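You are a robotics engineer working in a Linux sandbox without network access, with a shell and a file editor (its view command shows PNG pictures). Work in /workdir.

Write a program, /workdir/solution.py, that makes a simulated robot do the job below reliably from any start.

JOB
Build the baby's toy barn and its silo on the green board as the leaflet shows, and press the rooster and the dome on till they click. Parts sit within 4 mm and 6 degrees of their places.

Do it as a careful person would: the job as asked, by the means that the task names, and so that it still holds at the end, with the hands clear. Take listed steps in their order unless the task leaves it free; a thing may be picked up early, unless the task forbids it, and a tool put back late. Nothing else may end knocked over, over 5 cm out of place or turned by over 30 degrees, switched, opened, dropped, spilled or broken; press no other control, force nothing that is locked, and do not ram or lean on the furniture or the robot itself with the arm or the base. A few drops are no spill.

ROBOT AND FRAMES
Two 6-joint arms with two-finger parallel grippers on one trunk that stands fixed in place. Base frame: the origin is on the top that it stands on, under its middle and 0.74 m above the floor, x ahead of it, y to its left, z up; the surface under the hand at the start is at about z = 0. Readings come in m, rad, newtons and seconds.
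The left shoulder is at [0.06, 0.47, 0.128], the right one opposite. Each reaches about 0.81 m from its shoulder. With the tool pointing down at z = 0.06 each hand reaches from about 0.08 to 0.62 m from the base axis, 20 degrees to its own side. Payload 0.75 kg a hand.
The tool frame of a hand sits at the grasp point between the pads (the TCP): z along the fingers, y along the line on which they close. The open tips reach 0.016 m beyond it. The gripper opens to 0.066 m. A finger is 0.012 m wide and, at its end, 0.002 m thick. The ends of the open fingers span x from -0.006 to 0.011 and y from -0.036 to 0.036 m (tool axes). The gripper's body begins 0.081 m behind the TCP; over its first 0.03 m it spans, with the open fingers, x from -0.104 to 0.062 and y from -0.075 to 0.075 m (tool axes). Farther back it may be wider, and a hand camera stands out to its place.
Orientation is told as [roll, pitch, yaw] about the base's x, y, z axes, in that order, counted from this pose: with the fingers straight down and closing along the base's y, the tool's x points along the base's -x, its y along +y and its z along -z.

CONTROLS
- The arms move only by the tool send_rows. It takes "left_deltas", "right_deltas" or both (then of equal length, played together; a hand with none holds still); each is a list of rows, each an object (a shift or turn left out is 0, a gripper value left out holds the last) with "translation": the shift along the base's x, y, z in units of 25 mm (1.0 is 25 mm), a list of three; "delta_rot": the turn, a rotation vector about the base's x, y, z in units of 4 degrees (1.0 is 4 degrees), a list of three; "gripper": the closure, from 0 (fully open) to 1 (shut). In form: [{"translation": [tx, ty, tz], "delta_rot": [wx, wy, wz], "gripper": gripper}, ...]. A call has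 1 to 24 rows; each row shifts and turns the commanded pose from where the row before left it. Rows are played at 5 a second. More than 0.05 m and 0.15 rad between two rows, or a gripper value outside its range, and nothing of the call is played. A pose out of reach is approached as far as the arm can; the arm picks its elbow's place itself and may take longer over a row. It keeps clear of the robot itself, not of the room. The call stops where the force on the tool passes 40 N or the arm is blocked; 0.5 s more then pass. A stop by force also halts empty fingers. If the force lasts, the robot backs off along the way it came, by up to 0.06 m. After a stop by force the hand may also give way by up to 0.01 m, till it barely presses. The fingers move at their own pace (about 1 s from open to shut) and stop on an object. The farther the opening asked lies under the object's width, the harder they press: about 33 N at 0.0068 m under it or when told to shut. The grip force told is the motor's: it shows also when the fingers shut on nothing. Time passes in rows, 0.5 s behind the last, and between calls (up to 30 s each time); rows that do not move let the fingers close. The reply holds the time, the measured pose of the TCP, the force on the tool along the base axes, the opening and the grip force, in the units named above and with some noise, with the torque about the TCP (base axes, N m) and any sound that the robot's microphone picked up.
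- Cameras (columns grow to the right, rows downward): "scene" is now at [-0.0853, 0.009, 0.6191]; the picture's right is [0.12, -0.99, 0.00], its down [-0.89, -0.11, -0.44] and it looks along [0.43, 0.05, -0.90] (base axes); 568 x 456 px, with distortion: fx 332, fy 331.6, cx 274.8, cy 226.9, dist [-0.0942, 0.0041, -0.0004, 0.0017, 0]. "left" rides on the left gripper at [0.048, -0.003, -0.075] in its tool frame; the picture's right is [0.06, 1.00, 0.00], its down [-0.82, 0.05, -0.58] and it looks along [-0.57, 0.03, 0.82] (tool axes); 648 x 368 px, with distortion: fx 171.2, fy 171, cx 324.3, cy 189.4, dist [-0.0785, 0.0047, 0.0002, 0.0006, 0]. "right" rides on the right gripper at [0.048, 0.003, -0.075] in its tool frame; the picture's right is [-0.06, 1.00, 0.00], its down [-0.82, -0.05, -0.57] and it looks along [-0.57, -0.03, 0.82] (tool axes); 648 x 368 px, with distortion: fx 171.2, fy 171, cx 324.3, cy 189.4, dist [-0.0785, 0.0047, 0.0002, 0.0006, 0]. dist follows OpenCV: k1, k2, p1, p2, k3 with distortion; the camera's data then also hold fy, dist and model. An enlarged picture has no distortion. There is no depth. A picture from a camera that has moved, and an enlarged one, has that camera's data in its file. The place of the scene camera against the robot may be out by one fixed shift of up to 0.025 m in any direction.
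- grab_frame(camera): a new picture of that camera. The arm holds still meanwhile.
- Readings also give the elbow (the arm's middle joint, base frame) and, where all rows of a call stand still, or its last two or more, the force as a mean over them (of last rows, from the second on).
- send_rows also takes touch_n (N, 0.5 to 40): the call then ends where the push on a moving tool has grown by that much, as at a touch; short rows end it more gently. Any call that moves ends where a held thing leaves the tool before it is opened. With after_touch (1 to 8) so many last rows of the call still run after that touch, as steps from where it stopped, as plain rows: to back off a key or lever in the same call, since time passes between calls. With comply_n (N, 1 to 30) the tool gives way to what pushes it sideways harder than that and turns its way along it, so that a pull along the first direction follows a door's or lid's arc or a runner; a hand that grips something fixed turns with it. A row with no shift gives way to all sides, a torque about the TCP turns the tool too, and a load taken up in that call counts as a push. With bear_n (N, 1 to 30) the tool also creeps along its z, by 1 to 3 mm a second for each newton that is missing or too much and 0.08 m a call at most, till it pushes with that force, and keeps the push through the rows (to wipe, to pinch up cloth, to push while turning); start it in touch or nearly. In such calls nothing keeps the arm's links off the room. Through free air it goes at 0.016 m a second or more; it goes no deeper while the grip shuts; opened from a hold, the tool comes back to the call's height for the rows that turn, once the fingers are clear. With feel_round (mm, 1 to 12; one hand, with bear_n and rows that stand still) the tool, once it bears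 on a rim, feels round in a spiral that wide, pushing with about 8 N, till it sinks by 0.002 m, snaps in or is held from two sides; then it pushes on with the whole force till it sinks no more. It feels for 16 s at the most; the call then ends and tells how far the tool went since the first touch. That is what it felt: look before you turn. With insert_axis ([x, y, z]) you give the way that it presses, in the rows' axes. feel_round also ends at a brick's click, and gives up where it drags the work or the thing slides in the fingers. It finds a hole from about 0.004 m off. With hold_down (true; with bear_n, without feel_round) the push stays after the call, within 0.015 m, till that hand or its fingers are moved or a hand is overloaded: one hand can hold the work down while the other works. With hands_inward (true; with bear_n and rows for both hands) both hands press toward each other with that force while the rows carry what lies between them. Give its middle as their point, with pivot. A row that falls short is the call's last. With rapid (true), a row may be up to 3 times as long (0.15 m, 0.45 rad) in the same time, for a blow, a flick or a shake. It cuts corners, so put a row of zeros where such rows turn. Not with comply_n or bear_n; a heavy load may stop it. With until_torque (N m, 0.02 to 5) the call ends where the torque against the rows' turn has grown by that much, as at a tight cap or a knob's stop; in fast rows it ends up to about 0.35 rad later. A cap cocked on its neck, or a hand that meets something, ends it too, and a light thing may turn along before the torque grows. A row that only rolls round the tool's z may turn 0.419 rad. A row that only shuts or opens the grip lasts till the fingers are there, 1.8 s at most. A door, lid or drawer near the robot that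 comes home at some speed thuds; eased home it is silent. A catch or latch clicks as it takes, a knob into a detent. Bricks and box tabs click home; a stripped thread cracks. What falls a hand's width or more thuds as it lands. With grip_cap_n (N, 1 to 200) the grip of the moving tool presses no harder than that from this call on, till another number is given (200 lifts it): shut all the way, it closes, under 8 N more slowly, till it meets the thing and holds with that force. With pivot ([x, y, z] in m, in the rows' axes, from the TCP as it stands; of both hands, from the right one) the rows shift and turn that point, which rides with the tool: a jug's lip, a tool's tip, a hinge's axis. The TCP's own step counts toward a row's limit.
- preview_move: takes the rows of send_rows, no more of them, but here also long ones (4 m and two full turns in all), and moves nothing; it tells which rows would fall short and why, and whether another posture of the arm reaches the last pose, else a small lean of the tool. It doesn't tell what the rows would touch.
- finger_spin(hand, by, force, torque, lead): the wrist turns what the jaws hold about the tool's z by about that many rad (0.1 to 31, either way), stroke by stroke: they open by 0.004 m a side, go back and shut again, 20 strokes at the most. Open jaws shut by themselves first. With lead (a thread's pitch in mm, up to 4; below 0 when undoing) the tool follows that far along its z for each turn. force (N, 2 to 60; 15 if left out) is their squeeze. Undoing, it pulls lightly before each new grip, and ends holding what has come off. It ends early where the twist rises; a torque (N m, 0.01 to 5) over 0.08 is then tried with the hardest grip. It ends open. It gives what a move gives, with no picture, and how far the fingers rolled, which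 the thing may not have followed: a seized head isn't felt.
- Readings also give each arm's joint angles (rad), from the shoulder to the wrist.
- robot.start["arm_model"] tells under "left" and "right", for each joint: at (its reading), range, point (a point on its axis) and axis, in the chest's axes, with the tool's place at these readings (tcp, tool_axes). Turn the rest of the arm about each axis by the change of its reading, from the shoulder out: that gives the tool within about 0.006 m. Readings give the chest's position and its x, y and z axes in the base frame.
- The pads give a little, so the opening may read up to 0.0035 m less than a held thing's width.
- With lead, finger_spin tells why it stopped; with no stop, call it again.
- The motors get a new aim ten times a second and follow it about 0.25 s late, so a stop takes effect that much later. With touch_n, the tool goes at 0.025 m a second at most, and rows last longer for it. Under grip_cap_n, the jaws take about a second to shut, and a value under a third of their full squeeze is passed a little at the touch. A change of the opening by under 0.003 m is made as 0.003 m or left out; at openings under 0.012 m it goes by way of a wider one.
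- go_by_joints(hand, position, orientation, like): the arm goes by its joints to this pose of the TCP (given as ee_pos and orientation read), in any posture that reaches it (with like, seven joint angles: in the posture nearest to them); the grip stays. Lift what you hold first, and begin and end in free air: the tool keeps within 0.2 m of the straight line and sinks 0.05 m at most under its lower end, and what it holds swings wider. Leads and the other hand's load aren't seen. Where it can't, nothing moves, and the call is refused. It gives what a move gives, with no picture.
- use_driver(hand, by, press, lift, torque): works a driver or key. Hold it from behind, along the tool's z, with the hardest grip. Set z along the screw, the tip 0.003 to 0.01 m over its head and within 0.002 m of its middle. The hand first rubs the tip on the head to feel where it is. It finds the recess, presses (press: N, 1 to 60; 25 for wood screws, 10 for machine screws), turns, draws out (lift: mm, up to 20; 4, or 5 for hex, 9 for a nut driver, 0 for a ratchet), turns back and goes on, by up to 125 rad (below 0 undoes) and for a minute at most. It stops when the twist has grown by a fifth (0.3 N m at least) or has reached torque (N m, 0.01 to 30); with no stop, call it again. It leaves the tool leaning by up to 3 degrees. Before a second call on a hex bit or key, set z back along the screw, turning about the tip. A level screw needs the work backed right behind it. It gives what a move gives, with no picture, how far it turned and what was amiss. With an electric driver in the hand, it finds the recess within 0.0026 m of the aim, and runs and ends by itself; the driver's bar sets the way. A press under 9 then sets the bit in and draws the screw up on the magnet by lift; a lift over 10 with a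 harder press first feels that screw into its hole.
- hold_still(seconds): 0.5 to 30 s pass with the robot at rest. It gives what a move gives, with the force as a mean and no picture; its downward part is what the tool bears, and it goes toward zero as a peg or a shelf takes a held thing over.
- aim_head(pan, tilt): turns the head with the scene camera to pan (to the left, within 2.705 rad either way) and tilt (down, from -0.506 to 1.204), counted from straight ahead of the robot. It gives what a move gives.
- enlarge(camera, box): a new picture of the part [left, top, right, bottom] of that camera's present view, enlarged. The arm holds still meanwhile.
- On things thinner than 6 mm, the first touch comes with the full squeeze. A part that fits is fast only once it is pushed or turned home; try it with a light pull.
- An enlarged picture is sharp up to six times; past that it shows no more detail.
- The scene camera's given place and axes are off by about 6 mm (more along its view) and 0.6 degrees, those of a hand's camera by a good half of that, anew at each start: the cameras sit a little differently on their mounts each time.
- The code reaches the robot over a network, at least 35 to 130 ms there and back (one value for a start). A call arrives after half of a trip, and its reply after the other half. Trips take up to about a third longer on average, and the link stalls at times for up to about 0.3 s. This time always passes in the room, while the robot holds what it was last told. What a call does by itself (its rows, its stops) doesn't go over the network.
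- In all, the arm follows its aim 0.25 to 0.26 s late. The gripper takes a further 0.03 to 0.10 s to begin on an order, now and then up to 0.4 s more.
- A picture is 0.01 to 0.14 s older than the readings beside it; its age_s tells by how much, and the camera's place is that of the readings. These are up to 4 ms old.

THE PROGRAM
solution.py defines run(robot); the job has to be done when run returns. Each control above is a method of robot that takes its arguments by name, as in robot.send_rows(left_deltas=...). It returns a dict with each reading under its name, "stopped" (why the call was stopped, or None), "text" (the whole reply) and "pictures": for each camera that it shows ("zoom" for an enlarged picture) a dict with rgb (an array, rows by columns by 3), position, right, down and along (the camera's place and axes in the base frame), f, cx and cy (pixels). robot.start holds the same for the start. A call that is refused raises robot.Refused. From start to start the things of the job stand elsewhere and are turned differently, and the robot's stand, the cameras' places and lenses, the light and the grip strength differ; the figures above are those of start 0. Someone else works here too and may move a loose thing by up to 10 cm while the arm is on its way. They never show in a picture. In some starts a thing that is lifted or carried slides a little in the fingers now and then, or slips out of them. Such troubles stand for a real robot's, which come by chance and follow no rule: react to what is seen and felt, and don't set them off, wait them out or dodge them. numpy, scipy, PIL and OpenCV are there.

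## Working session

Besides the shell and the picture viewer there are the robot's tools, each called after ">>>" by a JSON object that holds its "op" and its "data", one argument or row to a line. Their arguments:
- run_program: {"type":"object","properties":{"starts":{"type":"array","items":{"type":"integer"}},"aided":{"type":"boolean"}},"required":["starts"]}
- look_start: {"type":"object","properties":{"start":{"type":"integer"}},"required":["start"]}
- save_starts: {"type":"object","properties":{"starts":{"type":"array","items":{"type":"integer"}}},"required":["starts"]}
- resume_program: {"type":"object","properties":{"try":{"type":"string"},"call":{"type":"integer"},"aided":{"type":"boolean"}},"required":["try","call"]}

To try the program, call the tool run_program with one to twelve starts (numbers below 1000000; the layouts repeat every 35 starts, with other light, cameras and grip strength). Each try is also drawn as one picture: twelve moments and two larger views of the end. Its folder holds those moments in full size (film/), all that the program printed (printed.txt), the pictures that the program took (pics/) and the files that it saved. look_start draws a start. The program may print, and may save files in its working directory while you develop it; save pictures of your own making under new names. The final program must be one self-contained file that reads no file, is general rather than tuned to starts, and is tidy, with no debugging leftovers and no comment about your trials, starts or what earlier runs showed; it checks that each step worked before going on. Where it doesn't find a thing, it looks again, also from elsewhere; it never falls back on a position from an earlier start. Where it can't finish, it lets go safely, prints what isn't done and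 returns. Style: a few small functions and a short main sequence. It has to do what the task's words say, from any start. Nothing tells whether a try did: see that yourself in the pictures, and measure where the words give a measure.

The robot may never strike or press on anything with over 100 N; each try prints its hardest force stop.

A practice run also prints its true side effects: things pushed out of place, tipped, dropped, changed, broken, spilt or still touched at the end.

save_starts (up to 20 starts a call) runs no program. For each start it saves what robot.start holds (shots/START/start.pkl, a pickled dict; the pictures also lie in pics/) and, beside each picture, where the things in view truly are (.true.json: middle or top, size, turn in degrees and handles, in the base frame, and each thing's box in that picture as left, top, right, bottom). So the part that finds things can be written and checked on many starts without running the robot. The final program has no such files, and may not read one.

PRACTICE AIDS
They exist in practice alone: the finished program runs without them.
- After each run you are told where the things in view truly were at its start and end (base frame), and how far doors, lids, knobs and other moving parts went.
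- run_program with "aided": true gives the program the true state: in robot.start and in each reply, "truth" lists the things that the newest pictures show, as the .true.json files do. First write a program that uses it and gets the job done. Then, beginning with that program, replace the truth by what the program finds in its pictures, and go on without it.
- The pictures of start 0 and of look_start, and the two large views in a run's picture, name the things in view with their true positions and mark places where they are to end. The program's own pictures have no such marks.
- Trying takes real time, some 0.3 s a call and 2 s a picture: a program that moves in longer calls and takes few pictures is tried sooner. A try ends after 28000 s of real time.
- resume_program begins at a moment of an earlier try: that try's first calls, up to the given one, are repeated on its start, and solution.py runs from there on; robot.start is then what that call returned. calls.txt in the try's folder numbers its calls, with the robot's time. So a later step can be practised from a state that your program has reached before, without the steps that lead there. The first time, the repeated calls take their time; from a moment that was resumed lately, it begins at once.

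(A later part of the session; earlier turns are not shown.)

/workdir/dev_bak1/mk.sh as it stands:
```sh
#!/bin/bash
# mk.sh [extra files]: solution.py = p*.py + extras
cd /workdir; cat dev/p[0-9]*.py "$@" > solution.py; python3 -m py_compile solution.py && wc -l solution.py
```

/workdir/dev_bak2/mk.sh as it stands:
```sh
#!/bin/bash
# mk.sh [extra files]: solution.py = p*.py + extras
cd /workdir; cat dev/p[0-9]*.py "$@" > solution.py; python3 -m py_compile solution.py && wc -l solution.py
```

```bash
cd /workdir; ls; ls dev; wc -l dev/p*.py dev/x*.py; cat dev/mkd.sh dev/mk.sh
```

```text
__pycache__
dev
dev_bak1
dev_bak2
pics
runs
shots
solution.py
start0
view
b6.pkl
bundle.py
cal29.pkl
cal29b.pkl
colstats.py
kin.py
lib.py
mk.sh
mkd.sh
models.py
mont.py
p1_geometry.py
p2_models.py
p3_vision.py
p4_arm.py
p5_plan.py
p6_bench.py
p7_job.py
rp.py
sheet.py
t1.py
t2.py
t3.py
t4.py
t5.py
t6.py
t7.py
t8.py
t9.py
u1.py
u2.py
u3.py
u4.py
u5.py
u6.py
v1.py
v2.py
v3.py
v4.py
v5.py
v6.py
v7.py
x_cal.py
x_debug.py
x_fric.py
x_press.py
x_pulse.py
x_survey.py
   190 dev/p1_geometry.py
   149 dev/p2_models.py
   244 dev/p3_vision.py
   268 dev/p4_arm.py
   237 dev/p5_plan.py
   297 dev/p6_bench.py
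   399 dev/p7_job.py
    53 dev/x_cal.py
   107 dev/x_debug.py
    48 dev/x_fric.py
    23 dev/x_press.py
    20 dev/x_pulse.py
    13 dev/x_survey.py
  2048 total
#!/bin/bash
# mkd.sh [checkpoint.pkl|-] [last step] [extra files]: solution.py with debugging, optionally resuming from a checkpoint
cd /workdir; echo > /tmp/ck.py
if [ -n "$1" ] && [ "$1" != "-" ]; then echo "CK='$(base64 -w0 $1)'" >> /tmp/ck.py; python3 -c "import pickle;print('resume at call',pickle.load(open('$1','rb'))['n'])"; fi
[ -n "$2" ] && echo "ONLY=$2" >> /tmp/ck.py
shift; shift
dev/mk.sh "$@" /tmp/ck.py dev/x_debug.py
#!/bin/bash
# mk.sh [extra files]: solution.py = p*.py + extras; without extras the note(...) lines are left out
cd /workdir
if [ $# -eq 0 ]; then cat dev/p[0-9]*.py | grep -v '^ *note(' > solution.py; else cat dev/p[0-9]*.py "$@" > solution.py; fi
python3 -m py_compile solution.py && wc -l solution.py
```

```bash
cd /workdir; cat dev/p1_geometry.py dev/p2_models.py
```

```text
"""Builds the toy barn and its silo on the green board, in the leaflet's order.

Every part has an edge model. The models are fitted to the pictures of the head and hand
cameras, which gives the true poses of hands, parts and places; the arms are steered by those.
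"""
import itertools
from collections import namedtuple
from operator import attrgetter

import cv2
import numpy as np
from scipy.linalg import block_diag
from scipy.spatial import ConvexHull
from scipy.spatial.transform import Rotation

MM, DEG = 0.001, np.pi / 180
X, Y, Z = np.eye(3)
RANDOM = np.random.default_rng(0)


# ---------------------------------------------------------------- poses

def unit(v):
    return v / np.maximum(np.linalg.norm(v, axis=-1, keepdims=True), 1e-12)


def pose(place=(0, 0, 0), axes=np.eye(3)):
    T = np.zeros(np.broadcast_shapes(np.shape(place)[:-1], np.shape(axes)[:-2]) + (4, 4))
    T[..., :3, :3], T[..., :3, 3], T[..., 3, 3] = axes, place, 1
    return T


def about(axis, angles):
    """The poses turned by these angles about an axis."""
    cross, angles = np.cross(np.eye(3), axis), np.asarray(angles)[..., None, None]
    return pose(axes=np.eye(3) + np.sin(angles) * cross + (1 - np.cos(angles)) * (cross @ cross))


def turn(rotvec):
    return pose(axes=Rotation.from_rotvec(rotvec).as_matrix())


def inverse(T):
    return np.linalg.inv(T)


def carry(T, points):
    return points @ T[..., :3, :3].swapaxes(-1, -2) + (T[:3, 3] if T.ndim == 2 else T[..., None, :3, 3])


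def moved(T, step):
    """T shifted by step[:3] and turned about its own origin by step[3:]."""
    return pose(T[:3, 3] + step[:3], turn(step[3:])[:3, :3] @ T[:3, :3])


def gap(goal, T):
    """The step that moves T to the goal."""
    return np.r_[goal[:3, 3] - T[:3, 3], Rotation.from_matrix(goal[:3, :3] @ T[:3, :3].T).as_rotvec()]


def raised(T, height):
    return pose(np.multiply.outer(height, Z)) @ T


def heading(T):
    return np.arctan2(T[1, 0], T[0, 0])


def spread(shift, angle):
    """A covariance from the uncertainty of a shift (mm) and of a turn (degrees), each per axis or for all."""
    return np.diag(np.r_[np.broadcast_to(shift, 3) * MM, np.broadcast_to(angle, 3) * DEG] ** 2)


def play(frame, pivot, shift, angle):
    """The covariance of a frame that may shift and turn this much in the axes of a pivot, and about it."""
    axes = pivot[:3, :3]
    lever = np.block([[axes, np.cross(axes.T, frame.place - pivot[:3, 3]).T], [np.zeros((3, 3)), axes]])
    return lever @ spread(shift, angle) @ lever.T


# ---------------------------------------------------------------- shapes (drawn in mm, kept in m)

GREEN, RED, WHITE, GREY, BLUE, YELLOW, WOOD, BLACK = range(8)


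def box(low, high):
    return np.array(list(itertools.product(*zip(low, high))), float)


def ring(radius, z, count=12):
    angles = np.arange(count) * 2 * np.pi / count
    return np.c_[radius * np.cos(angles), radius * np.sin(angles), np.full(count, z)]


class Shape:
    """Points along a thing's edges, each with its two faces' normals, and convex blocks that fill the thing."""

    def __init__(self, spacing=3.0):
        self.spacing = spacing
        self.edges = np.zeros((0, 13))      # point, two normals, two colours, rounding, is it sharp
        self.blocks = []                    # the planes of each block
        self.corners = []                   # the corners of each block

    def add(self, points, first, second, colour, beyond=None, rounding=0.0, sharp=True):
        facts = [colour, colour if beyond is None else beyond, rounding * MM, sharp]
        columns = [points * MM, unit(np.array(first, float)), unit(np.array(second, float)), facts]
        rows = np.hstack([np.broadcast_to(c, (len(points), np.shape(c)[-1])) for c in columns])
        self.edges = np.vstack([self.edges, rows])

    def edge(self, a, b, first, second, colour, spacing=None, **more):
        count = max(2, round(np.linalg.norm(b - a) / (spacing or self.spacing)))
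        self.add(a + np.outer((np.arange(count) + 0.5) / count, b - a), first, second, colour, **more)

    def block(self, corners):
        corners = np.array(corners, float) * MM
        hull = ConvexHull(corners)
        self.blocks.append(np.unique(hull.equations.round(6), axis=0))
        self.corners.append(corners[hull.vertices])

    def prism(self, outline, low, high, colour, axes=np.eye(3), **more):
        """The edges of an anticlockwise outline drawn out from low to high along the last of the axes."""
        outline = np.array(outline, float)
        sides = np.roll(outline, -1, 0) - outline
        normals = unit(np.c_[sides[:, 1], -sides[:, 0]]) @ axes[:2]
        bottom, top = (outline @ axes[:2] + level * axes[2] for level in (low, high))
        for i in range(len(outline)):
            j = (i + 1) % len(outline)
            self.edge(bottom[i], bottom[j], -axes[2], normals[i], colour, **more)
            self.edge(top[i], top[j], axes[2], normals[i], colour, **more)
            if sides[i, 0] * sides[j, 1] > sides[i, 1] * sides[j, 0]:
                self.edge(bottom[j], top[j], normals[i], normals[j], colour, **more)

    def cuboid(self, low, high, colour, **more):
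        (a, b, c), (d, e, f) = low, high
        self.prism([(a, b), (d, b), (d, e), (a, e)], c, f, colour, **more)
        self.block(box(low, high))

    def lathe(self, profile, colour, centre=(0, 0, 0), count=60):
        """A turned shape; the profile lists (radius, height) upward along the outside."""
        profile = np.array(profile, float)
        sides = np.diff(profile, axis=0)
        normals = unit(np.c_[sides[:, 1], -sides[:, 0]])
        half = turn(np.pi / count * Z)[:3, :3]
        for i, normal in enumerate(normals):
            steps = max(1, round(np.linalg.norm(sides[i]) / min(self.spacing, 2)))
            faces = ring(*normal, count)
            for k in range(steps if abs(normal[0]) > 0.01 else 0):
                radius, z = profile[i] + sides[i] * (k + 0.5) / steps
                self.add(ring(radius, z, count) + centre, faces @ half, faces @ half.T, colour, sharp=False)
            if i:
                many = int(np.clip(2 * np.pi * profile[i, 0] / self.spacing, 20, count))
                self.add(ring(*profile[i], many) + centre, ring(*normals[i - 1], many), ring(*normal, many),
                         colour, sharp=normals[i - 1] @ normal < 0.5)

    def paint(self, outline, normal, colour, beyond):
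        """The border of a patch of colour; it runs anticlockwise about the face's normal."""
        outline = np.array(outline, float)
        for a, b in zip(outline, np.roll(outline, -1, 0)):
            out = 0.02 * unit(np.cross(b - a, normal))
            self.edge(a, b, normal - out, normal + out, colour, beyond=beyond)


class Frame:
    """A pose that may ride on another one, with the shape of the thing that is there."""

    def __init__(self, T, parent=None, shape=None, name=""):
        self.T, self.parent, self.shape, self.name = T, parent, shape, name

    @property
    def world(self):
        return self.T if self.parent is None else self.parent.world @ self.T

    @world.setter
    def world(self, T):
        self.T = T if self.parent is None else inverse(self.parent.world) @ T

    @property
    def place(self):
        return self.world[:3, 3]

    def attach(self, parent):
        world, self.parent = self.world, parent
        self.world = world

    @property
    def corners(self):
        return carry(self.world, np.vstack(self.shape.corners))

    def rides_on(self, other):
        return self is other or (self.parent is not None and self.parent.rides_on(other))


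# ---------------------------------------------------------------- the toy

ACROSS_Y, ACROSS_X = np.array([X, Z, -Y]), np.array([Y, Z, X])
SOCKETS = [(-110, 48), (-110, -48), (30, 48), (30, -48)]
BARN, PEG, PEG_TOP = np.array([-40, 0, 0]) * MM, np.array([100, 0, 0]) * MM, 130 * MM


def board_shape():
    shape = Shape(5)
    shape.prism([(-145, -80), (145, -80), (145, 80), (-145, 80)], 2.6, 22, GREEN)
    shape.block(box((-145, -80, 0), (145, 80, 20)))
    for (x, y), (out, along) in itertools.product(SOCKETS, ((X, Y), (Y, X), (-X, Y), (-Y, X))):
        middle = np.array([x, y, 20.6]) + 10.5 * out
        shape.edge(middle - 10.5 * along, middle + 10.5 * along, Z - out, -out, GREEN, spacing=1.5)
    shape.spacing = 2
    shape.lathe([(5, 22), (5, 129), (4, 130), (0, 130)], WOOD, PEG / MM, 24)
    shape.block(np.vstack([ring(5, 22), ring(5, 130)]) + PEG / MM)
    return shape


def post_shape():
    shape, outline = Shape(3), []
    for quarter in range(4):
        spin = turn(quarter * 90 * DEG * Z)
        outline += [spin[:2, :2] @ p for p in [(5.2, -3.55), (5.2, 3.55), (10, 3.55), (10, 10), (3.55, 10)]]
        shape.block(carry(spin, box((3.55, 3.55, 0), (10, 10, 99))))
    shape.block(box((-5.2, -5.2, 0), (5.2, 5.2, 99)))
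    shape.prism(outline, 0, 99, WHITE, rounding=1.0)
    return shape


def holder_shape():
    shape = Shape(5)
    shape.cuboid((-35, -110, 0), (35, 110, 19), WOOD)
    return shape


def wall_shape(half, windows):
    shape = Shape(3)
    shape.prism([(-half, 0), (half, 0), (half, 84), (-half, 84)], -3, 3, RED, ACROSS_Y, rounding=0.8)
    if windows:
        shape.block(box((-half, -3, 0), (half, 3, 84)))
        frames = [(x - 13, x + 13, 35.6, 64.1) for x in windows]
    else:
        doorway = (abs(shape.edges[:, 0]) < 31 * MM) & (shape.edges[:, 2] < MM)
        shape.edges = shape.edges[~doorway]
        for low, high in (((-half, -3, 0), (-25, 3, 84)), ((25, -3, 0), (half, 3, 84)), ((-25, -3, 58), (25, 3, 84))):
            shape.block(box(low, high))
        frames = [(-31.2, 31.2, 0, 64.2)]
    for a, b, low, high in frames:
        outline = np.array([(a, -3.3, low), (b, -3.3, low), (b, -3.3, high), (a, -3.3, high)])
        shape.paint(outline, -Y, WHITE, RED)
        shape.paint(outline * (-1, -1, 1), Y, WHITE, RED)
    shape.edges = shape.edges[(shape.edges[:, 9] == RED) | (shape.edges[:, 2] > MM / 2)]
    return shape


def stand_shape():
    shape = Shape(6)
    shape.cuboid((-70, -97, 0), (70, 97, 8), WOOD)
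    for slot, side in itertools.product((-75, -25, 25, 75), (-12, 4)):
        shape.cuboid((-70, slot + side, 8), (70, slot + side + 8, 22), WOOD)
    return shape


def roof_shape():
    shape = Shape(4)
    gable = [(-64.7, 0), (64.7, 0), (64.7, 6), (42, 42), (0, 60), (-42, 42), (-64.7, 6)]
    shape.prism(gable, -87, 87, GREY, ACROSS_X)
    shape.block([(x, y, z) for x in (-87, 87) for y, z in gable])
    shape.edges[shape.edges[:, 2] < MM / 10, 9:11] = WHITE
    shape.spacing = 2
    shape.cuboid((-15, -15, 50), (15, 15, 86), WHITE, rounding=1.0)
    shape.spacing = 1
    shape.lathe([(2.8, 86), (2.8, 96.4), (2.2, 97), (0, 97)], WOOD, count=24)
    shape.block(np.vstack([ring(2.8, 86, 6), ring(2.8, 97, 6)]))
    return shape


def rooster_shape():
    shape = Shape(1.5)
    body = [(-5.8, 17.2), (5.3, 17.2), (13, 23), (14.4, 30.3), (14.5, 44), (11.3, 46.8), (8, 44), (5.9, 34),
            (-7.3, 33.5), (-11, 44), (-18, 46.7), (-23.5, 42), (-23.7, 33.4)]
    shape.prism(body, -2.5, 2.5, YELLOW, ACROSS_Y, rounding=0.3)
    for piece in ((0, 1, 2, 3, 7, 8), (3, 4, 5, 6, 7), (0, 8, 9, 10, 11, 12)):
        shape.block([(body[i][0], y, body[i][1]) for i in piece for y in (-2.5, 2.5)])
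    shape.prism([(14.4, 45.4), (15.2, 49.6), (11.4, 51.5), (6.6, 49.8), (8.4, 45.4)], -2, 2, RED, ACROSS_Y)
    shape.lathe([(9 - 1e-3, 0), (9, 0), (9, 12), (4, 18.5)], YELLOW, count=40)
    shape.block(np.vstack([ring(9, 0), ring(9, 12), ring(4, 18.5)]))
    return shape


def drum_shape():
    shape = Shape(3)
    shape.lathe([(0, 0), (23.8, 0), (25, 1.2), (25, 46.8), (23.8, 48), (6.6, 48), (5.4, 45)], BLUE)
    for stripe, side in itertools.product((12, 36), (1, -1)):
        shape.add(ring(25.2, stripe + side, 30), ring(1, -0.02 * side, 30), ring(1, 0.02 * side, 30), WHITE, BLUE)
    shape.block(np.vstack([ring(25, 0.5, 16), ring(25, 47.5, 16)]))
    return shape


def dome_shape():
    shape, angles = Shape(3), np.linspace(0, np.pi / 2, 16)
    profile = [(0, 0), (26, 0)] + list(zip(26 * np.cos(angles), 13 + 21 * np.sin(angles)))
    shape.lathe(profile, WHITE, count=90)
    shape.block(np.vstack([ring(*profile[i]) for i in (1, 2, 6, 10, 14)]))
    return shape


def finger_shape(side):
    """One finger in the tool's axes, with its pad at y = 0."""
    shape, mirror = Shape(1.5), np.array([1, side, 1])
    front, back = np.array([7.8, 0, 16]), np.array([-2.1, 0, 16])
    ridge, spine = np.array([2.04, 4.32, -10]), np.array([-3.54, 1, -10])
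    for a, b, first, second in ((front, back, Z, -Y),
                                (front + 2 * Y, front + 2 * Y + 2 * ridge, np.cross(ridge, Y), np.cross(X, ridge)),
                                (back, back + 3 * spine, np.cross(Y, spine), np.cross(spine, X))):
        shape.edge(a * mirror, b * mirror, first * mirror, second * mirror, BLACK)
    tip = [front, back, front + 2 * Y, back + 2 * Y]
    shape.block(np.array(tip + [(22, 5, -45), (22, 29, -45), (-24, 5, -45), (-24, 20, -45)]) * mirror)
    shape.block(box((-26, 5, -81), (30, 42, -40)) * mirror)
    return shape


def leaflet_shape():
    shape = Shape(10)
    slope = np.array([X, [0, 0.454, 0.891], [0, -0.891, 0.454]])
    shape.prism([(-210, 0), (210, 0), (210, 297), (-210, 297)], -1, 0, WHITE, slope)
    shape.block([(x, y, z) for x in (-210, 210) for y, z in ((0, 0), (135, 265), (193, 0))])
    return shape


def fixtures_shape():
    """The camera mast, the feet of the arms and the far end of the table, in the base frame."""
    shape = Shape()
    shape.block(box((670, -900, 0), (900, 900, 150)))
    shape.block(np.vstack([box((-40, -35, 0), (35, 35, 0)), box((-170, -40, 700), (-50, 40, 700))]))
    shape.block(np.vstack([ring(60, 0, 8), ring(50, 30, 8)]))
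    for side in (1, -1):
        shape.block(np.vstack([ring(105, 0, 8), ring(75, 80, 8)]) + (60, 470 * side, 0))
    return shape


SHAPES = {"leaflet": leaflet_shape(), "board": board_shape(), "post": post_shape(), "holder": holder_shape(),
          "stand": stand_shape(), "window wall": wall_shape(64.3, (-25.85, 25.85)),
          "end wall": wall_shape(42.3, (0,)), "door wall": wall_shape(64.3, ()), "roof": roof_shape(),
          "rooster": rooster_shape(), "drum": drum_shape(), "dome": dome_shape()}
```

```bash
cd /workdir; cat dev/p3_vision.py; cat dev/x_debug.py
```

```text
# ---------------------------------------------------------------- pictures

def ramp(value, none, full):
    return np.clip((value - none) / (full - none), 0, 1)


class View:
    """An undistorted picture: what colours it shows where, and the frame of its camera."""

    def __init__(self, picture, camera):
        self.camera, self.rgb = camera, picture["rgb"]
        self.f, self.centre = picture["f"], np.array([picture["cx"], picture["cy"]]) - 0.5
        self.size = np.array(self.rgb.shape[1::-1])
        logs = np.log(cv2.GaussianBlur(self.rgb.astype(np.float32), (0, 0), 0.8) + 6)
        light, red, blue = logs.mean(2), logs[..., 0] - logs[..., 1], logs[..., 2] - logs[..., 1]
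        self.tones = np.dstack([light, red, blue])
        plain = ramp(blue, -0.36, -0.24) * ramp(blue, 0.2, 0.1) * ramp(red, 0.26, 0.17) * ramp(red, -0.22, -0.12)
        self.colours = np.dstack([
            ramp(red, -0.02, -0.16) * ramp(blue, -0.1, -0.22),
            ramp(red, 0.5, 0.75),
            plain * ramp(light, 3.9, 4.3),
            plain * ramp(light, 3.5, 3.85) * ramp(light, 5.0, 4.8) * ramp(blue, -0.24, -0.12),
            ramp(blue, 0.08, 0.2) * ramp(red, -0.06, -0.18),
            ramp(blue, -0.8, -1.0) * ramp(red, 0.6, 0.45) * ramp(red, 0.0, 0.1),
            ramp(blue, -0.3, -0.5) * ramp(red, 0.6, 0.45) * ramp(red, 0.0, 0.12),
            ramp(light, 4.25, 3.95) * ramp(red, 0.6, 0.45)]).astype(np.float32)

    def project(self, points):
        local = carry(inverse(self.camera.world), points)
        depth = np.maximum(local[..., 2:], 1e-3)
        return local[..., :2] / depth * self.f + self.centre, depth[..., 0]

    def covers(self, pixels, margin=4):
        return np.all((pixels > margin) & (pixels < self.size - 1 - margin), axis=-1)

    def point_at(self, pixel, height):
        """Where the ray through a pixel meets a level plane."""
        T = self.camera.world
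        ray = T[:3, :3] @ np.r_[(np.array(pixel) - self.centre) / self.f, 1]
        return T[:3, 3] + ray * (height - T[2, 3]) / ray[2]


def hidden(eye, points, frame, margin):
    """Which points lie behind or in the blocks of a frame, when those are grown by a margin."""
    back = inverse(frame.world)
    eye, points = carry(back, eye), carry(back, points)
    result = np.zeros(len(points), bool)
    for planes in frame.shape.blocks:
        start = planes[:, :3] @ eye + planes[:, 3] - margin
        end = points @ planes[:, :3].T + planes[:, 3] - margin
        crossing = start / np.where(abs(start - end) < 1e-12, 1e-12, start - end)
        enter = np.where((start > 0) & (end <= 0), crossing, 0).max(1)
        leave = np.where((start <= 0) & (end > 0), crossing, 1).min(1)
        result |= (enter < leave) & ~((start > 0) & (end > 0)).any(1) & (start.max() > 0)
    return result


class Trace:
    """The edge points of one thing that a view should show."""

    def __init__(self, view, thing, others):
        self.view, self.thing = view, thing
        T, eye, edges = thing.world, view.camera.place, thing.shape.edges
        rays = unit(edges[:, :3] - carry(inverse(T), eye))
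        facing = -np.c_[(edges[:, 3:6] * rays).sum(1), (edges[:, 6:9] * rays).sum(1)]
        outline = (facing > 0).sum(1) == 1
        keep = outline | ((facing.min(1) > 0.12) & (edges[:, 12] > 0))
        edges, facing, outline = edges[keep], facing[keep], outline[keep]
        first, second = edges[:, 3:6], edges[:, 6:9]
        across = unit(second * abs(facing[:, :1]) + np.where(outline, 1, -1)[:, None] * first * abs(facing[:, 1:]))
        bulge = np.where(outline[:, None], across, unit(first + second))
        inset = (first + second) / (1.001 + (first * second).sum(1, keepdims=True))
        points = carry(T, edges[:, :3] + edges[:, 11:12] * (bulge - inset))
        pixels, depth = view.project(points)
        keep = view.covers(pixels) & (depth > 0.02)
        for other in [thing] + [o for o in others if o is not thing]:
            if keep.any():
                keep[keep] = ~hidden(eye, points[keep], other, (-0.7 if other is thing else 0.5) * MM)
        self.points, self.pixels, self.depth, self.outline = points[keep], pixels[keep], depth[keep], outline[keep]
        self.scale = view.f * MM / self.depth       # pixels to the millimetre
        self.normals = unit(across[keep] @ T[:3, :3].T @ view.camera.world[:3, :2])
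        self.inner, self.outer = edges[keep, 9:11].astype(int).T
        upward = (first - second)[keep] @ T[2, :3]
        self.shading = np.where(~self.outline & (abs(upward) > 0.6), np.sign(upward), 0)

    def motion(self, frame):
        """How each point's pixel moves with a step of the frame."""
        sign = int(self.thing.rides_on(frame)) - int(self.view.camera.rides_on(frame))
        if not sign:
            return np.zeros((len(self.points), 2, 6))
        axes = self.view.camera.world[:3, :3].T
        slopes = ((self.pixels - self.view.centre) / self.view.f)[:, :, None]
        shift = (axes[:2] - slopes * axes[2]) * (sign * self.view.f / self.depth)[:, None, None]
        return np.concatenate([shift, np.cross((self.points - frame.place)[:, None], shift)], axis=2)

    def flaws(self):
        """The errors (pixels) that all points may share: a shift of the picture, and a swelling of the outline."""
        return np.c_[0.2 * self.normals, self.outline * np.hypot(0.35, 0.1 * self.scale)]

    def agreement(self, pixels, reach, chosen=slice(None)):
        """From 0 to 1: how much the picture at these pixels looks like each point's edge."""
        view, step = self.view, self.normals[chosen] * reach
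        (u, v), (s, t) = (np.moveaxis(np.clip(np.rint(p), 0, view.size - 1).astype(int), -1, 0)
                          for p in (pixels - step, pixels + step))
        change = view.tones[v, u] - view.tones[t, s]
        contrast = np.linalg.norm(change, axis=-1)
        inside, outside = view.colours[v, u, self.inner[chosen]], view.colours[t, s, self.outer[chosen]]
        likeness = inside * np.where(self.outline[chosen], 1 - 0.4 * outside, outside)
        return likeness * contrast / (contrast + 0.12) * (change[..., 0] * self.shading[chosen] >= 0)

    def offsets(self, reach):
        """How far along its normal each point's edge is found (pixels), and how clear it is."""
        steps = np.arange(-reach - 1, reach + 1.01, 0.5)
        line = self.pixels[:, None] + steps[:, None] * self.normals[:, None]
        along = self.normals[:, None, ::-1] * [-1, 1]
        tones = sum(cv2.remap(self.view.tones, (line + k * along).astype(np.float32), None, cv2.INTER_LINEAR,
                              borderMode=cv2.BORDER_REPLICATE) for k in (-1.5, 0, 1.5)) / 3
        slope = np.linalg.norm(np.gradient(np.exp(tones[..., :1] - 4.6) * (1 + tones * [0, 1, 1]), axis=1), axis=-1)
        peak = np.pad((slope[:, 1:-1] > slope[:, :-2]) & (slope[:, 1:-1] >= slope[:, 2:]), ((0, 0), (1, 1)))
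        clear = self.agreement(line.swapaxes(0, 1), 2.0).T * peak * (slope > 0.008)
        best = np.clip((clear * np.exp(-0.5 * (steps / reach) ** 2)).argmax(1), 1, len(steps) - 2)
        rows = np.arange(len(best))
        before, here, after = (slope[rows, best + k] for k in (-1, 0, 1))
        fine = np.clip(0.5 * (before - after) / np.minimum(before - 2 * here + after, -1e-9), -1, 1)
        return steps[best] + 0.5 * fine, clear[rows, best] * (clear[rows, best] > 0.15)


def traces_of(views, things, others):
    traces = [Trace(view, thing, others) for view in views for thing in things]
    return [trace for trace in traces if len(trace.points) >= 4]


def search(views, things, others, frame, prior, rounds=7, tries=300):
    """Moves a frame, within its uncertainty, to where the things' edges agree best with the pictures."""
    traces = [t for t in traces_of(views, things, others) if t.motion(frame).any()]
    if not traces:
        return 0.0
    share = min(1.0, 400 / sum(len(t.points) for t in traces))
    picks = [RANDOM.permutation(len(t.points))[:int(len(t.points) * share) + 1] for t in traces]
    motions = [t.motion(frame)[pick] for t, pick in zip(traces, picks)]
    mean, covariance, weight = np.zeros(6), prior * 1.5, np.linalg.inv(prior)
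    for _ in range(rounds):
        steps = np.vstack([mean, RANDOM.multivariate_normal(mean, covariance, tries, method="eigh")])
        scores = []
        for trace, pick, motion in zip(traces, picks, motions):
            shifts = (motion @ steps.T).transpose(2, 0, 1)
            reach = np.clip(0.5 * (shifts * trace.normals[pick]).sum(2).std(0), 1.5, 12)[:, None]
            scores.append(trace.agreement(trace.pixels[pick] + shifts, reach, pick))
        score = np.hstack(scores).mean(1) - 0.002 * ((steps @ weight) * steps).sum(1)
        best = steps[np.argsort(-score)[:tries // 12]]
        mean, covariance = best.mean(0), 0.75 * np.cov(best.T) + 0.25 * covariance
    if score.max() > 0.12:
        frame.world = moved(frame.world, mean)
    return score.max()


def refine(views, things, others, priors, anchors=None, reaches=(5, 3, 2, 2)):
    """Fits the frames in priors (frame: covariance) to the edges nearby; gives their covariances."""
    anchors = anchors or {frame: frame.T for frame in priors}
    for reach in reaches:
        traces = traces_of(views, things, others)
        if not traces:
            return priors
        misses, clear = np.hstack([trace.offsets(reach) for trace in traces])
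        weights = clear / (1 + np.hstack([0.3 * trace.scale for trace in traces]) ** 2)
        rows = np.vstack([np.hstack([np.einsum("ni,nij->nj", t.normals, t.motion(f)) for f in priors]) for t in traces])
        rows = np.hstack([rows, block_diag(*[trace.flaws() for trace in traces])])
        belief = block_diag(*map(np.linalg.inv, priors.values()), np.eye(3 * len(traces)))
        pulls = [gap(anchors[f] if f.parent is None else f.parent.world @ anchors[f], f.world) for f in priors]
        pull, step = belief @ np.hstack(pulls + [np.zeros(3 * len(traces))]), np.zeros(len(belief))
        for scale in (1.0, 0.6, 0.4, 0.4):
            trust = weights / (1 + ((misses - rows @ step) / (scale * reach)) ** 2) ** 2
            information = rows.T @ (rows * trust[:, None]) + belief
            step = np.linalg.solve(information, rows.T @ (trust * misses) + pull)
        for i, frame in enumerate(priors):
            frame.world = moved(frame.world, step[6 * i:6 * i + 6])
    covariance = np.linalg.inv(information)
    return {frame: covariance[6 * i:6 * i + 6, 6 * i:6 * i + 6] for i, frame in enumerate(priors)}


def support(views, thing, others):
    """The share of a thing's visible edge points that the pictures bear out, and their number."""
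    found = [np.zeros(0, bool)]
    for trace in traces_of(views, [thing], others):
        offsets, clear = trace.offsets(3)
        found.append((clear > 0) & (abs(offsets) < 1 + 0.4 * trace.scale))
    found = np.concatenate(found)
    return found.sum() / max(len(found), 1), len(found)


def silhouette(view, things, scale=1.0):
    """A mask of where the things lie in a view."""
    mask = np.zeros(np.rint(view.size[::-1] * scale).astype(int), np.uint8)
    for thing in things:
        for corners in thing.shape.corners:
            pixels, depth = view.project(carry(thing.world, corners))
            if depth.min() > 0.02:
                cv2.fillConvexPoly(mask, cv2.convexHull(np.rint((pixels + 0.5) * scale - 0.5).astype(np.int32)), 1)
    return mask


def guesses(view, root, members, colour, rests, known):
    """Poses of a frame on the table at which its members cover a patch of their colour, the likeliest first."""
    patch = view.colours[..., colour] * (1 - cv2.dilate(silhouette(view, known), np.ones((3, 3), np.uint8)))
    _, _, facts, centres = cv2.connectedComponentsWithStats((patch > 0.5).astype(np.uint8))
    root.world = np.eye(4)
    corners = np.vstack([member.corners for member in members])
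    middle, size = (corners.min(0) + corners.max(0)) / 2, np.linalg.norm(np.ptp(corners, axis=0))
    places, found = [], []
    for blob in 1 + np.argsort(-facts[1:, cv2.CC_STAT_AREA])[:40]:
        place = view.point_at(centres[blob], middle[2])
        span = size * view.f / view.project(place)[1]
        if (len(places) == 5 or facts[blob, cv2.CC_STAT_AREA] < (span / 12) ** 2 or not on_table(place)
                or any(np.linalg.norm(place - other) < size / 3 for other in places)):
            continue
        places.append(place)
        scale = min(1.0, 60 / span)
        small = cv2.resize(patch, np.rint(view.size * scale).astype(int), interpolation=cv2.INTER_AREA)
        for rest in rests:
            height = carry(rest, middle)[2]
            centre = view.point_at(centres[blob], height)
            root.world = pose(centre - carry(rest, middle)) @ rest
            mask = silhouette(view, members, scale)
            if mask.sum() > 8:
                score, shift = best_shift(small, mask, int(span * scale / 2))
                found.append((score, pose(view.point_at(centres[blob] + shift / scale, height) - centre) @ root.world))
    return [T for score, T in sorted(found, key=lambda guess: -guess[0]) if score > 0.15]


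def best_shift(patch, mask, reach):
    """The shift of a mask by which it covers the patch best and its surroundings least, and how well."""
    mask, patch = np.pad(mask, reach + 3), np.pad(patch, reach + 3)
    band = cv2.dilate(mask, np.ones((7, 7), np.uint8))
    x, y, w, h = cv2.boundingRect(band)
    kernel = (mask / mask.sum() - 0.8 * (band - mask) / (band - mask).sum())[y:y + h, x:x + w].astype(np.float32)
    scores = cv2.matchTemplate(patch[y - reach:y + h + reach, x - reach:x + w + reach], kernel, cv2.TM_CCORR)
    _, score, _, place = cv2.minMaxLoc(scores)
    return score, np.array(place) - reach


def on_table(place):
    return -0.06 < place[0] < 0.72 and abs(place[1]) < 0.76


# ================================================================ development only
import pickle, base64, traceback, time as _time
np.set_printoptions(precision=1, suppress=True, linewidth=200)
def st(d): return np.r_[d[:3]/MM,d[3:]/DEG]
def note(*a): print(*[st(x) if isinstance(x,np.ndarray) and x.shape==(6,) else x for x in a])
def overlay(view,things,others):
    im=view.rgb[...,::-1].copy()
    for t in traces_of([view],things,others):
        off,cl=t.offsets(3)
        for p,o,c in zip(t.pixels,off,cl):
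            cv2.circle(im,(int(p[0]*16),int(p[1]*16)),12,(0,255,0) if c>0 and abs(o)<1.2 else (0,255,255) if c>0 else (255,0,255),-1,cv2.LINE_AA,4)
    return im
class Spy:
    def __init__(s,robot): s.r=robot; s.start=robot.start; s.Refused=robot.Refused; s.n=0; s.t=0; s.truth={}; s.pics=[]
    def __getattr__(s,name):
        def call(**k):
            r=getattr(s.r,name)(**k); s.n+=1; s.t=r.get('t',s.t); s.last=r
            if r.get('stopped'): print(f'  STOPPED c{s.n} t{s.t}',r['stopped'],'|',' '.join(l for l in r['text'].split('\n') if 'width' in l or 'contact' in l or 'ee_pos' in l or 'joint' in l))
            for line in r['text'].split('\n'):
                if 'hear' in line.lower(): print(f'  SOUND c{s.n}',line)
            if name=='enlarge': s.pics.append(r['pictures']['zoom'])
            return r
        return call
def _save(b):
    ids={}; out=[]
    def enc(o):
        if isinstance(o,Spy): return ('robot',)
        for k,v in SHAPES.items():
            if o is v: return ('shape',k)
        if isinstance(o,(Bench,Arm,Frame,Shape)):
            if id(o) not in ids:
                ids[id(o)]=len(out); out.append(None); out[ids[id(o)]]=(type(o).__name__,{k:enc(v) for k,v in o.__dict__.items() if k not in('send',)})
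            return ('ref',ids[id(o)])
        if isinstance(o,list): return ('list',[enc(v) for v in o])
        return ('raw',o)
    enc(b); return pickle.dumps(out)
def _load(out,robot):
    out=pickle.loads(out); objs=[object.__new__(globals()[n]) for n,_ in out]
    def dec(e):
        return robot if e[0]=='robot' else SHAPES[e[1]] if e[0]=='shape' else objs[e[1]] if e[0]=='ref' else [dec(v) for v in e[1]] if e[0]=='list' else e[1]
    for o,(n,d) in zip(objs,out):
        o.__dict__.update({k:dec(v) for k,v in d.items()})
    return objs[0]
def _lens(r): return {'pictures':{k:dict(p,rgb=np.zeros(p['rgb'].shape[:2]+(0,))) for k,p in r.start['pictures'].items()}}
def _snap(bench,*args):
    bench.args=list(args); s=_save(bench); del bench.args; bench.robot.pics.clear(); return s
def _keep(tag,snap,robot):
    pickle.dump((snap,_lens(robot),[dict(p,rgb=cv2.imencode('.jpg',p['rgb'],[1,95])[1]) for p in robot.pics]),open(f'{tag}.pkl','wb'))
_n=[0]
_look=Bench.look
def look(self,arm,loose,points):
    other=self.other(arm); before={f:f.T.copy() for f in (arm.hand,other.hand,*loose)}; snap=_snap(self,arm,list(loose),list(loose.values()),points)
    views=_look(self,arm,loose,points); _n[0]+=1; _keep(f'L{_n[0]:03d}',snap,self.robot)
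    s=f'L{_n[0]:03d} c{self.robot.n} t{self.robot.t:.0f} {arm.name[0]} hand{st(gap(arm.hand.T,before[arm.hand]))}'
    if other.away: s+=f' obs{st(gap(other.hand.T,before[other.hand]))}'
    for f in loose: s+=f' {f.name[:5]}{st(gap(f.T,before[f]))}'+','.join('%.2f/%d'%support([v],f,self.screens()) for v in views)
    print(s.replace('  ',' ').replace('[ ','['),flush=True)
    return views
Bench.look=look
_spot=Bench.spot
def spot(self,group,wide,arm):
    snap=_snap(self,group,arm,wide.camera); ok=_spot(self,group,wide,arm); _n[0]+=1; root=group[0]
    self.robot.pics.insert(0,dict(rgb=wide.rgb,f=wide.f,cx=wide.centre[0]+.5,cy=wide.centre[1]+.5)); _keep(f'S{_n[0]:03d}',snap,self.robot)
    print(f'S{_n[0]:03d} c{self.robot.n}',root.name,ok,root.place*1000,'yaw %.1f'%(heading(root.world)/DEG),'up %.2f'%root.world[2,2],'pics',len(self.robot.pics)-1,arm and arm.name,flush=True)
    return ok
Bench.spot=spot
_settle=Arm.settle
def settle(self,goal,frame,shift,angle,*a):
    log=[]; send=self.send
    def spy(*b,**k):
        send(*b,**k); log.append(st(gap(inverse(goal)@frame.world,np.eye(4))))
    log.append(st(gap(inverse(goal)@frame.world,np.eye(4)))); self.send=spy
    try: _settle(self,goal,frame,shift,angle,*a)
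    finally: del self.send
    tol=np.r_[np.broadcast_to(shift,3),np.broadcast_to(angle,3)]
    print('     settle',len(log)-1,' '.join('%s%.1f'%('xyzabc'[abs(l/tol).argmax()],(l/tol)[abs(l/tol).argmax()]) for l in log))
Arm.settle=settle
_ck=globals().get('CK'); _ck=_ck and pickle.loads(base64.b64decode(_ck)); _only=globals().get('ONLY',99)
def _check(bench,what):
    r=bench.robot; print(f'==== {what} call {r.n} t{r.t:.0f}',flush=True)
    pickle.dump(dict(n=r.n,what=what,bench=_save(bench),start=_lens(r)),open(f'ck{r.n:04d}.pkl','wb'))
_build=build
def build(bench,step):
    _check(bench,f'STEP {STEPS.index(step)+1} {step[0]}')
    if STEPS.index(step)>=_only: raise Unfinished('enough')
    _build(bench,step)
_recover=recover
def recover(bench):
    _check(bench,'RECOVER'); _recover(bench)
if _ck:
    def prepare(bench):
        if _ck['what']=='RECOVER': recover(bench)
    def _init(self,robot):
        b=_load(_ck['bench'],robot); self.__dict__=b.__dict__; robot.start=_ck['start']; robot.n=_ck['n']
    Bench.__init__=_init
_run=run
def run(robot):
    import sys, builtins
    log=open('log.txt','w'); brief=[]
    def quiet(*a,**k):
        line=' '.join(map(str,a)); log.write(line+'\n'); log.flush()
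        if line.startswith(('Mishap','Stopped','Not done','Done','Traceback')): builtins.print(line[-600:])
    globals()['print']=quiet
    try: _run(Spy(robot))
    except Exception: print('Traceback '+traceback.format_exc())
```

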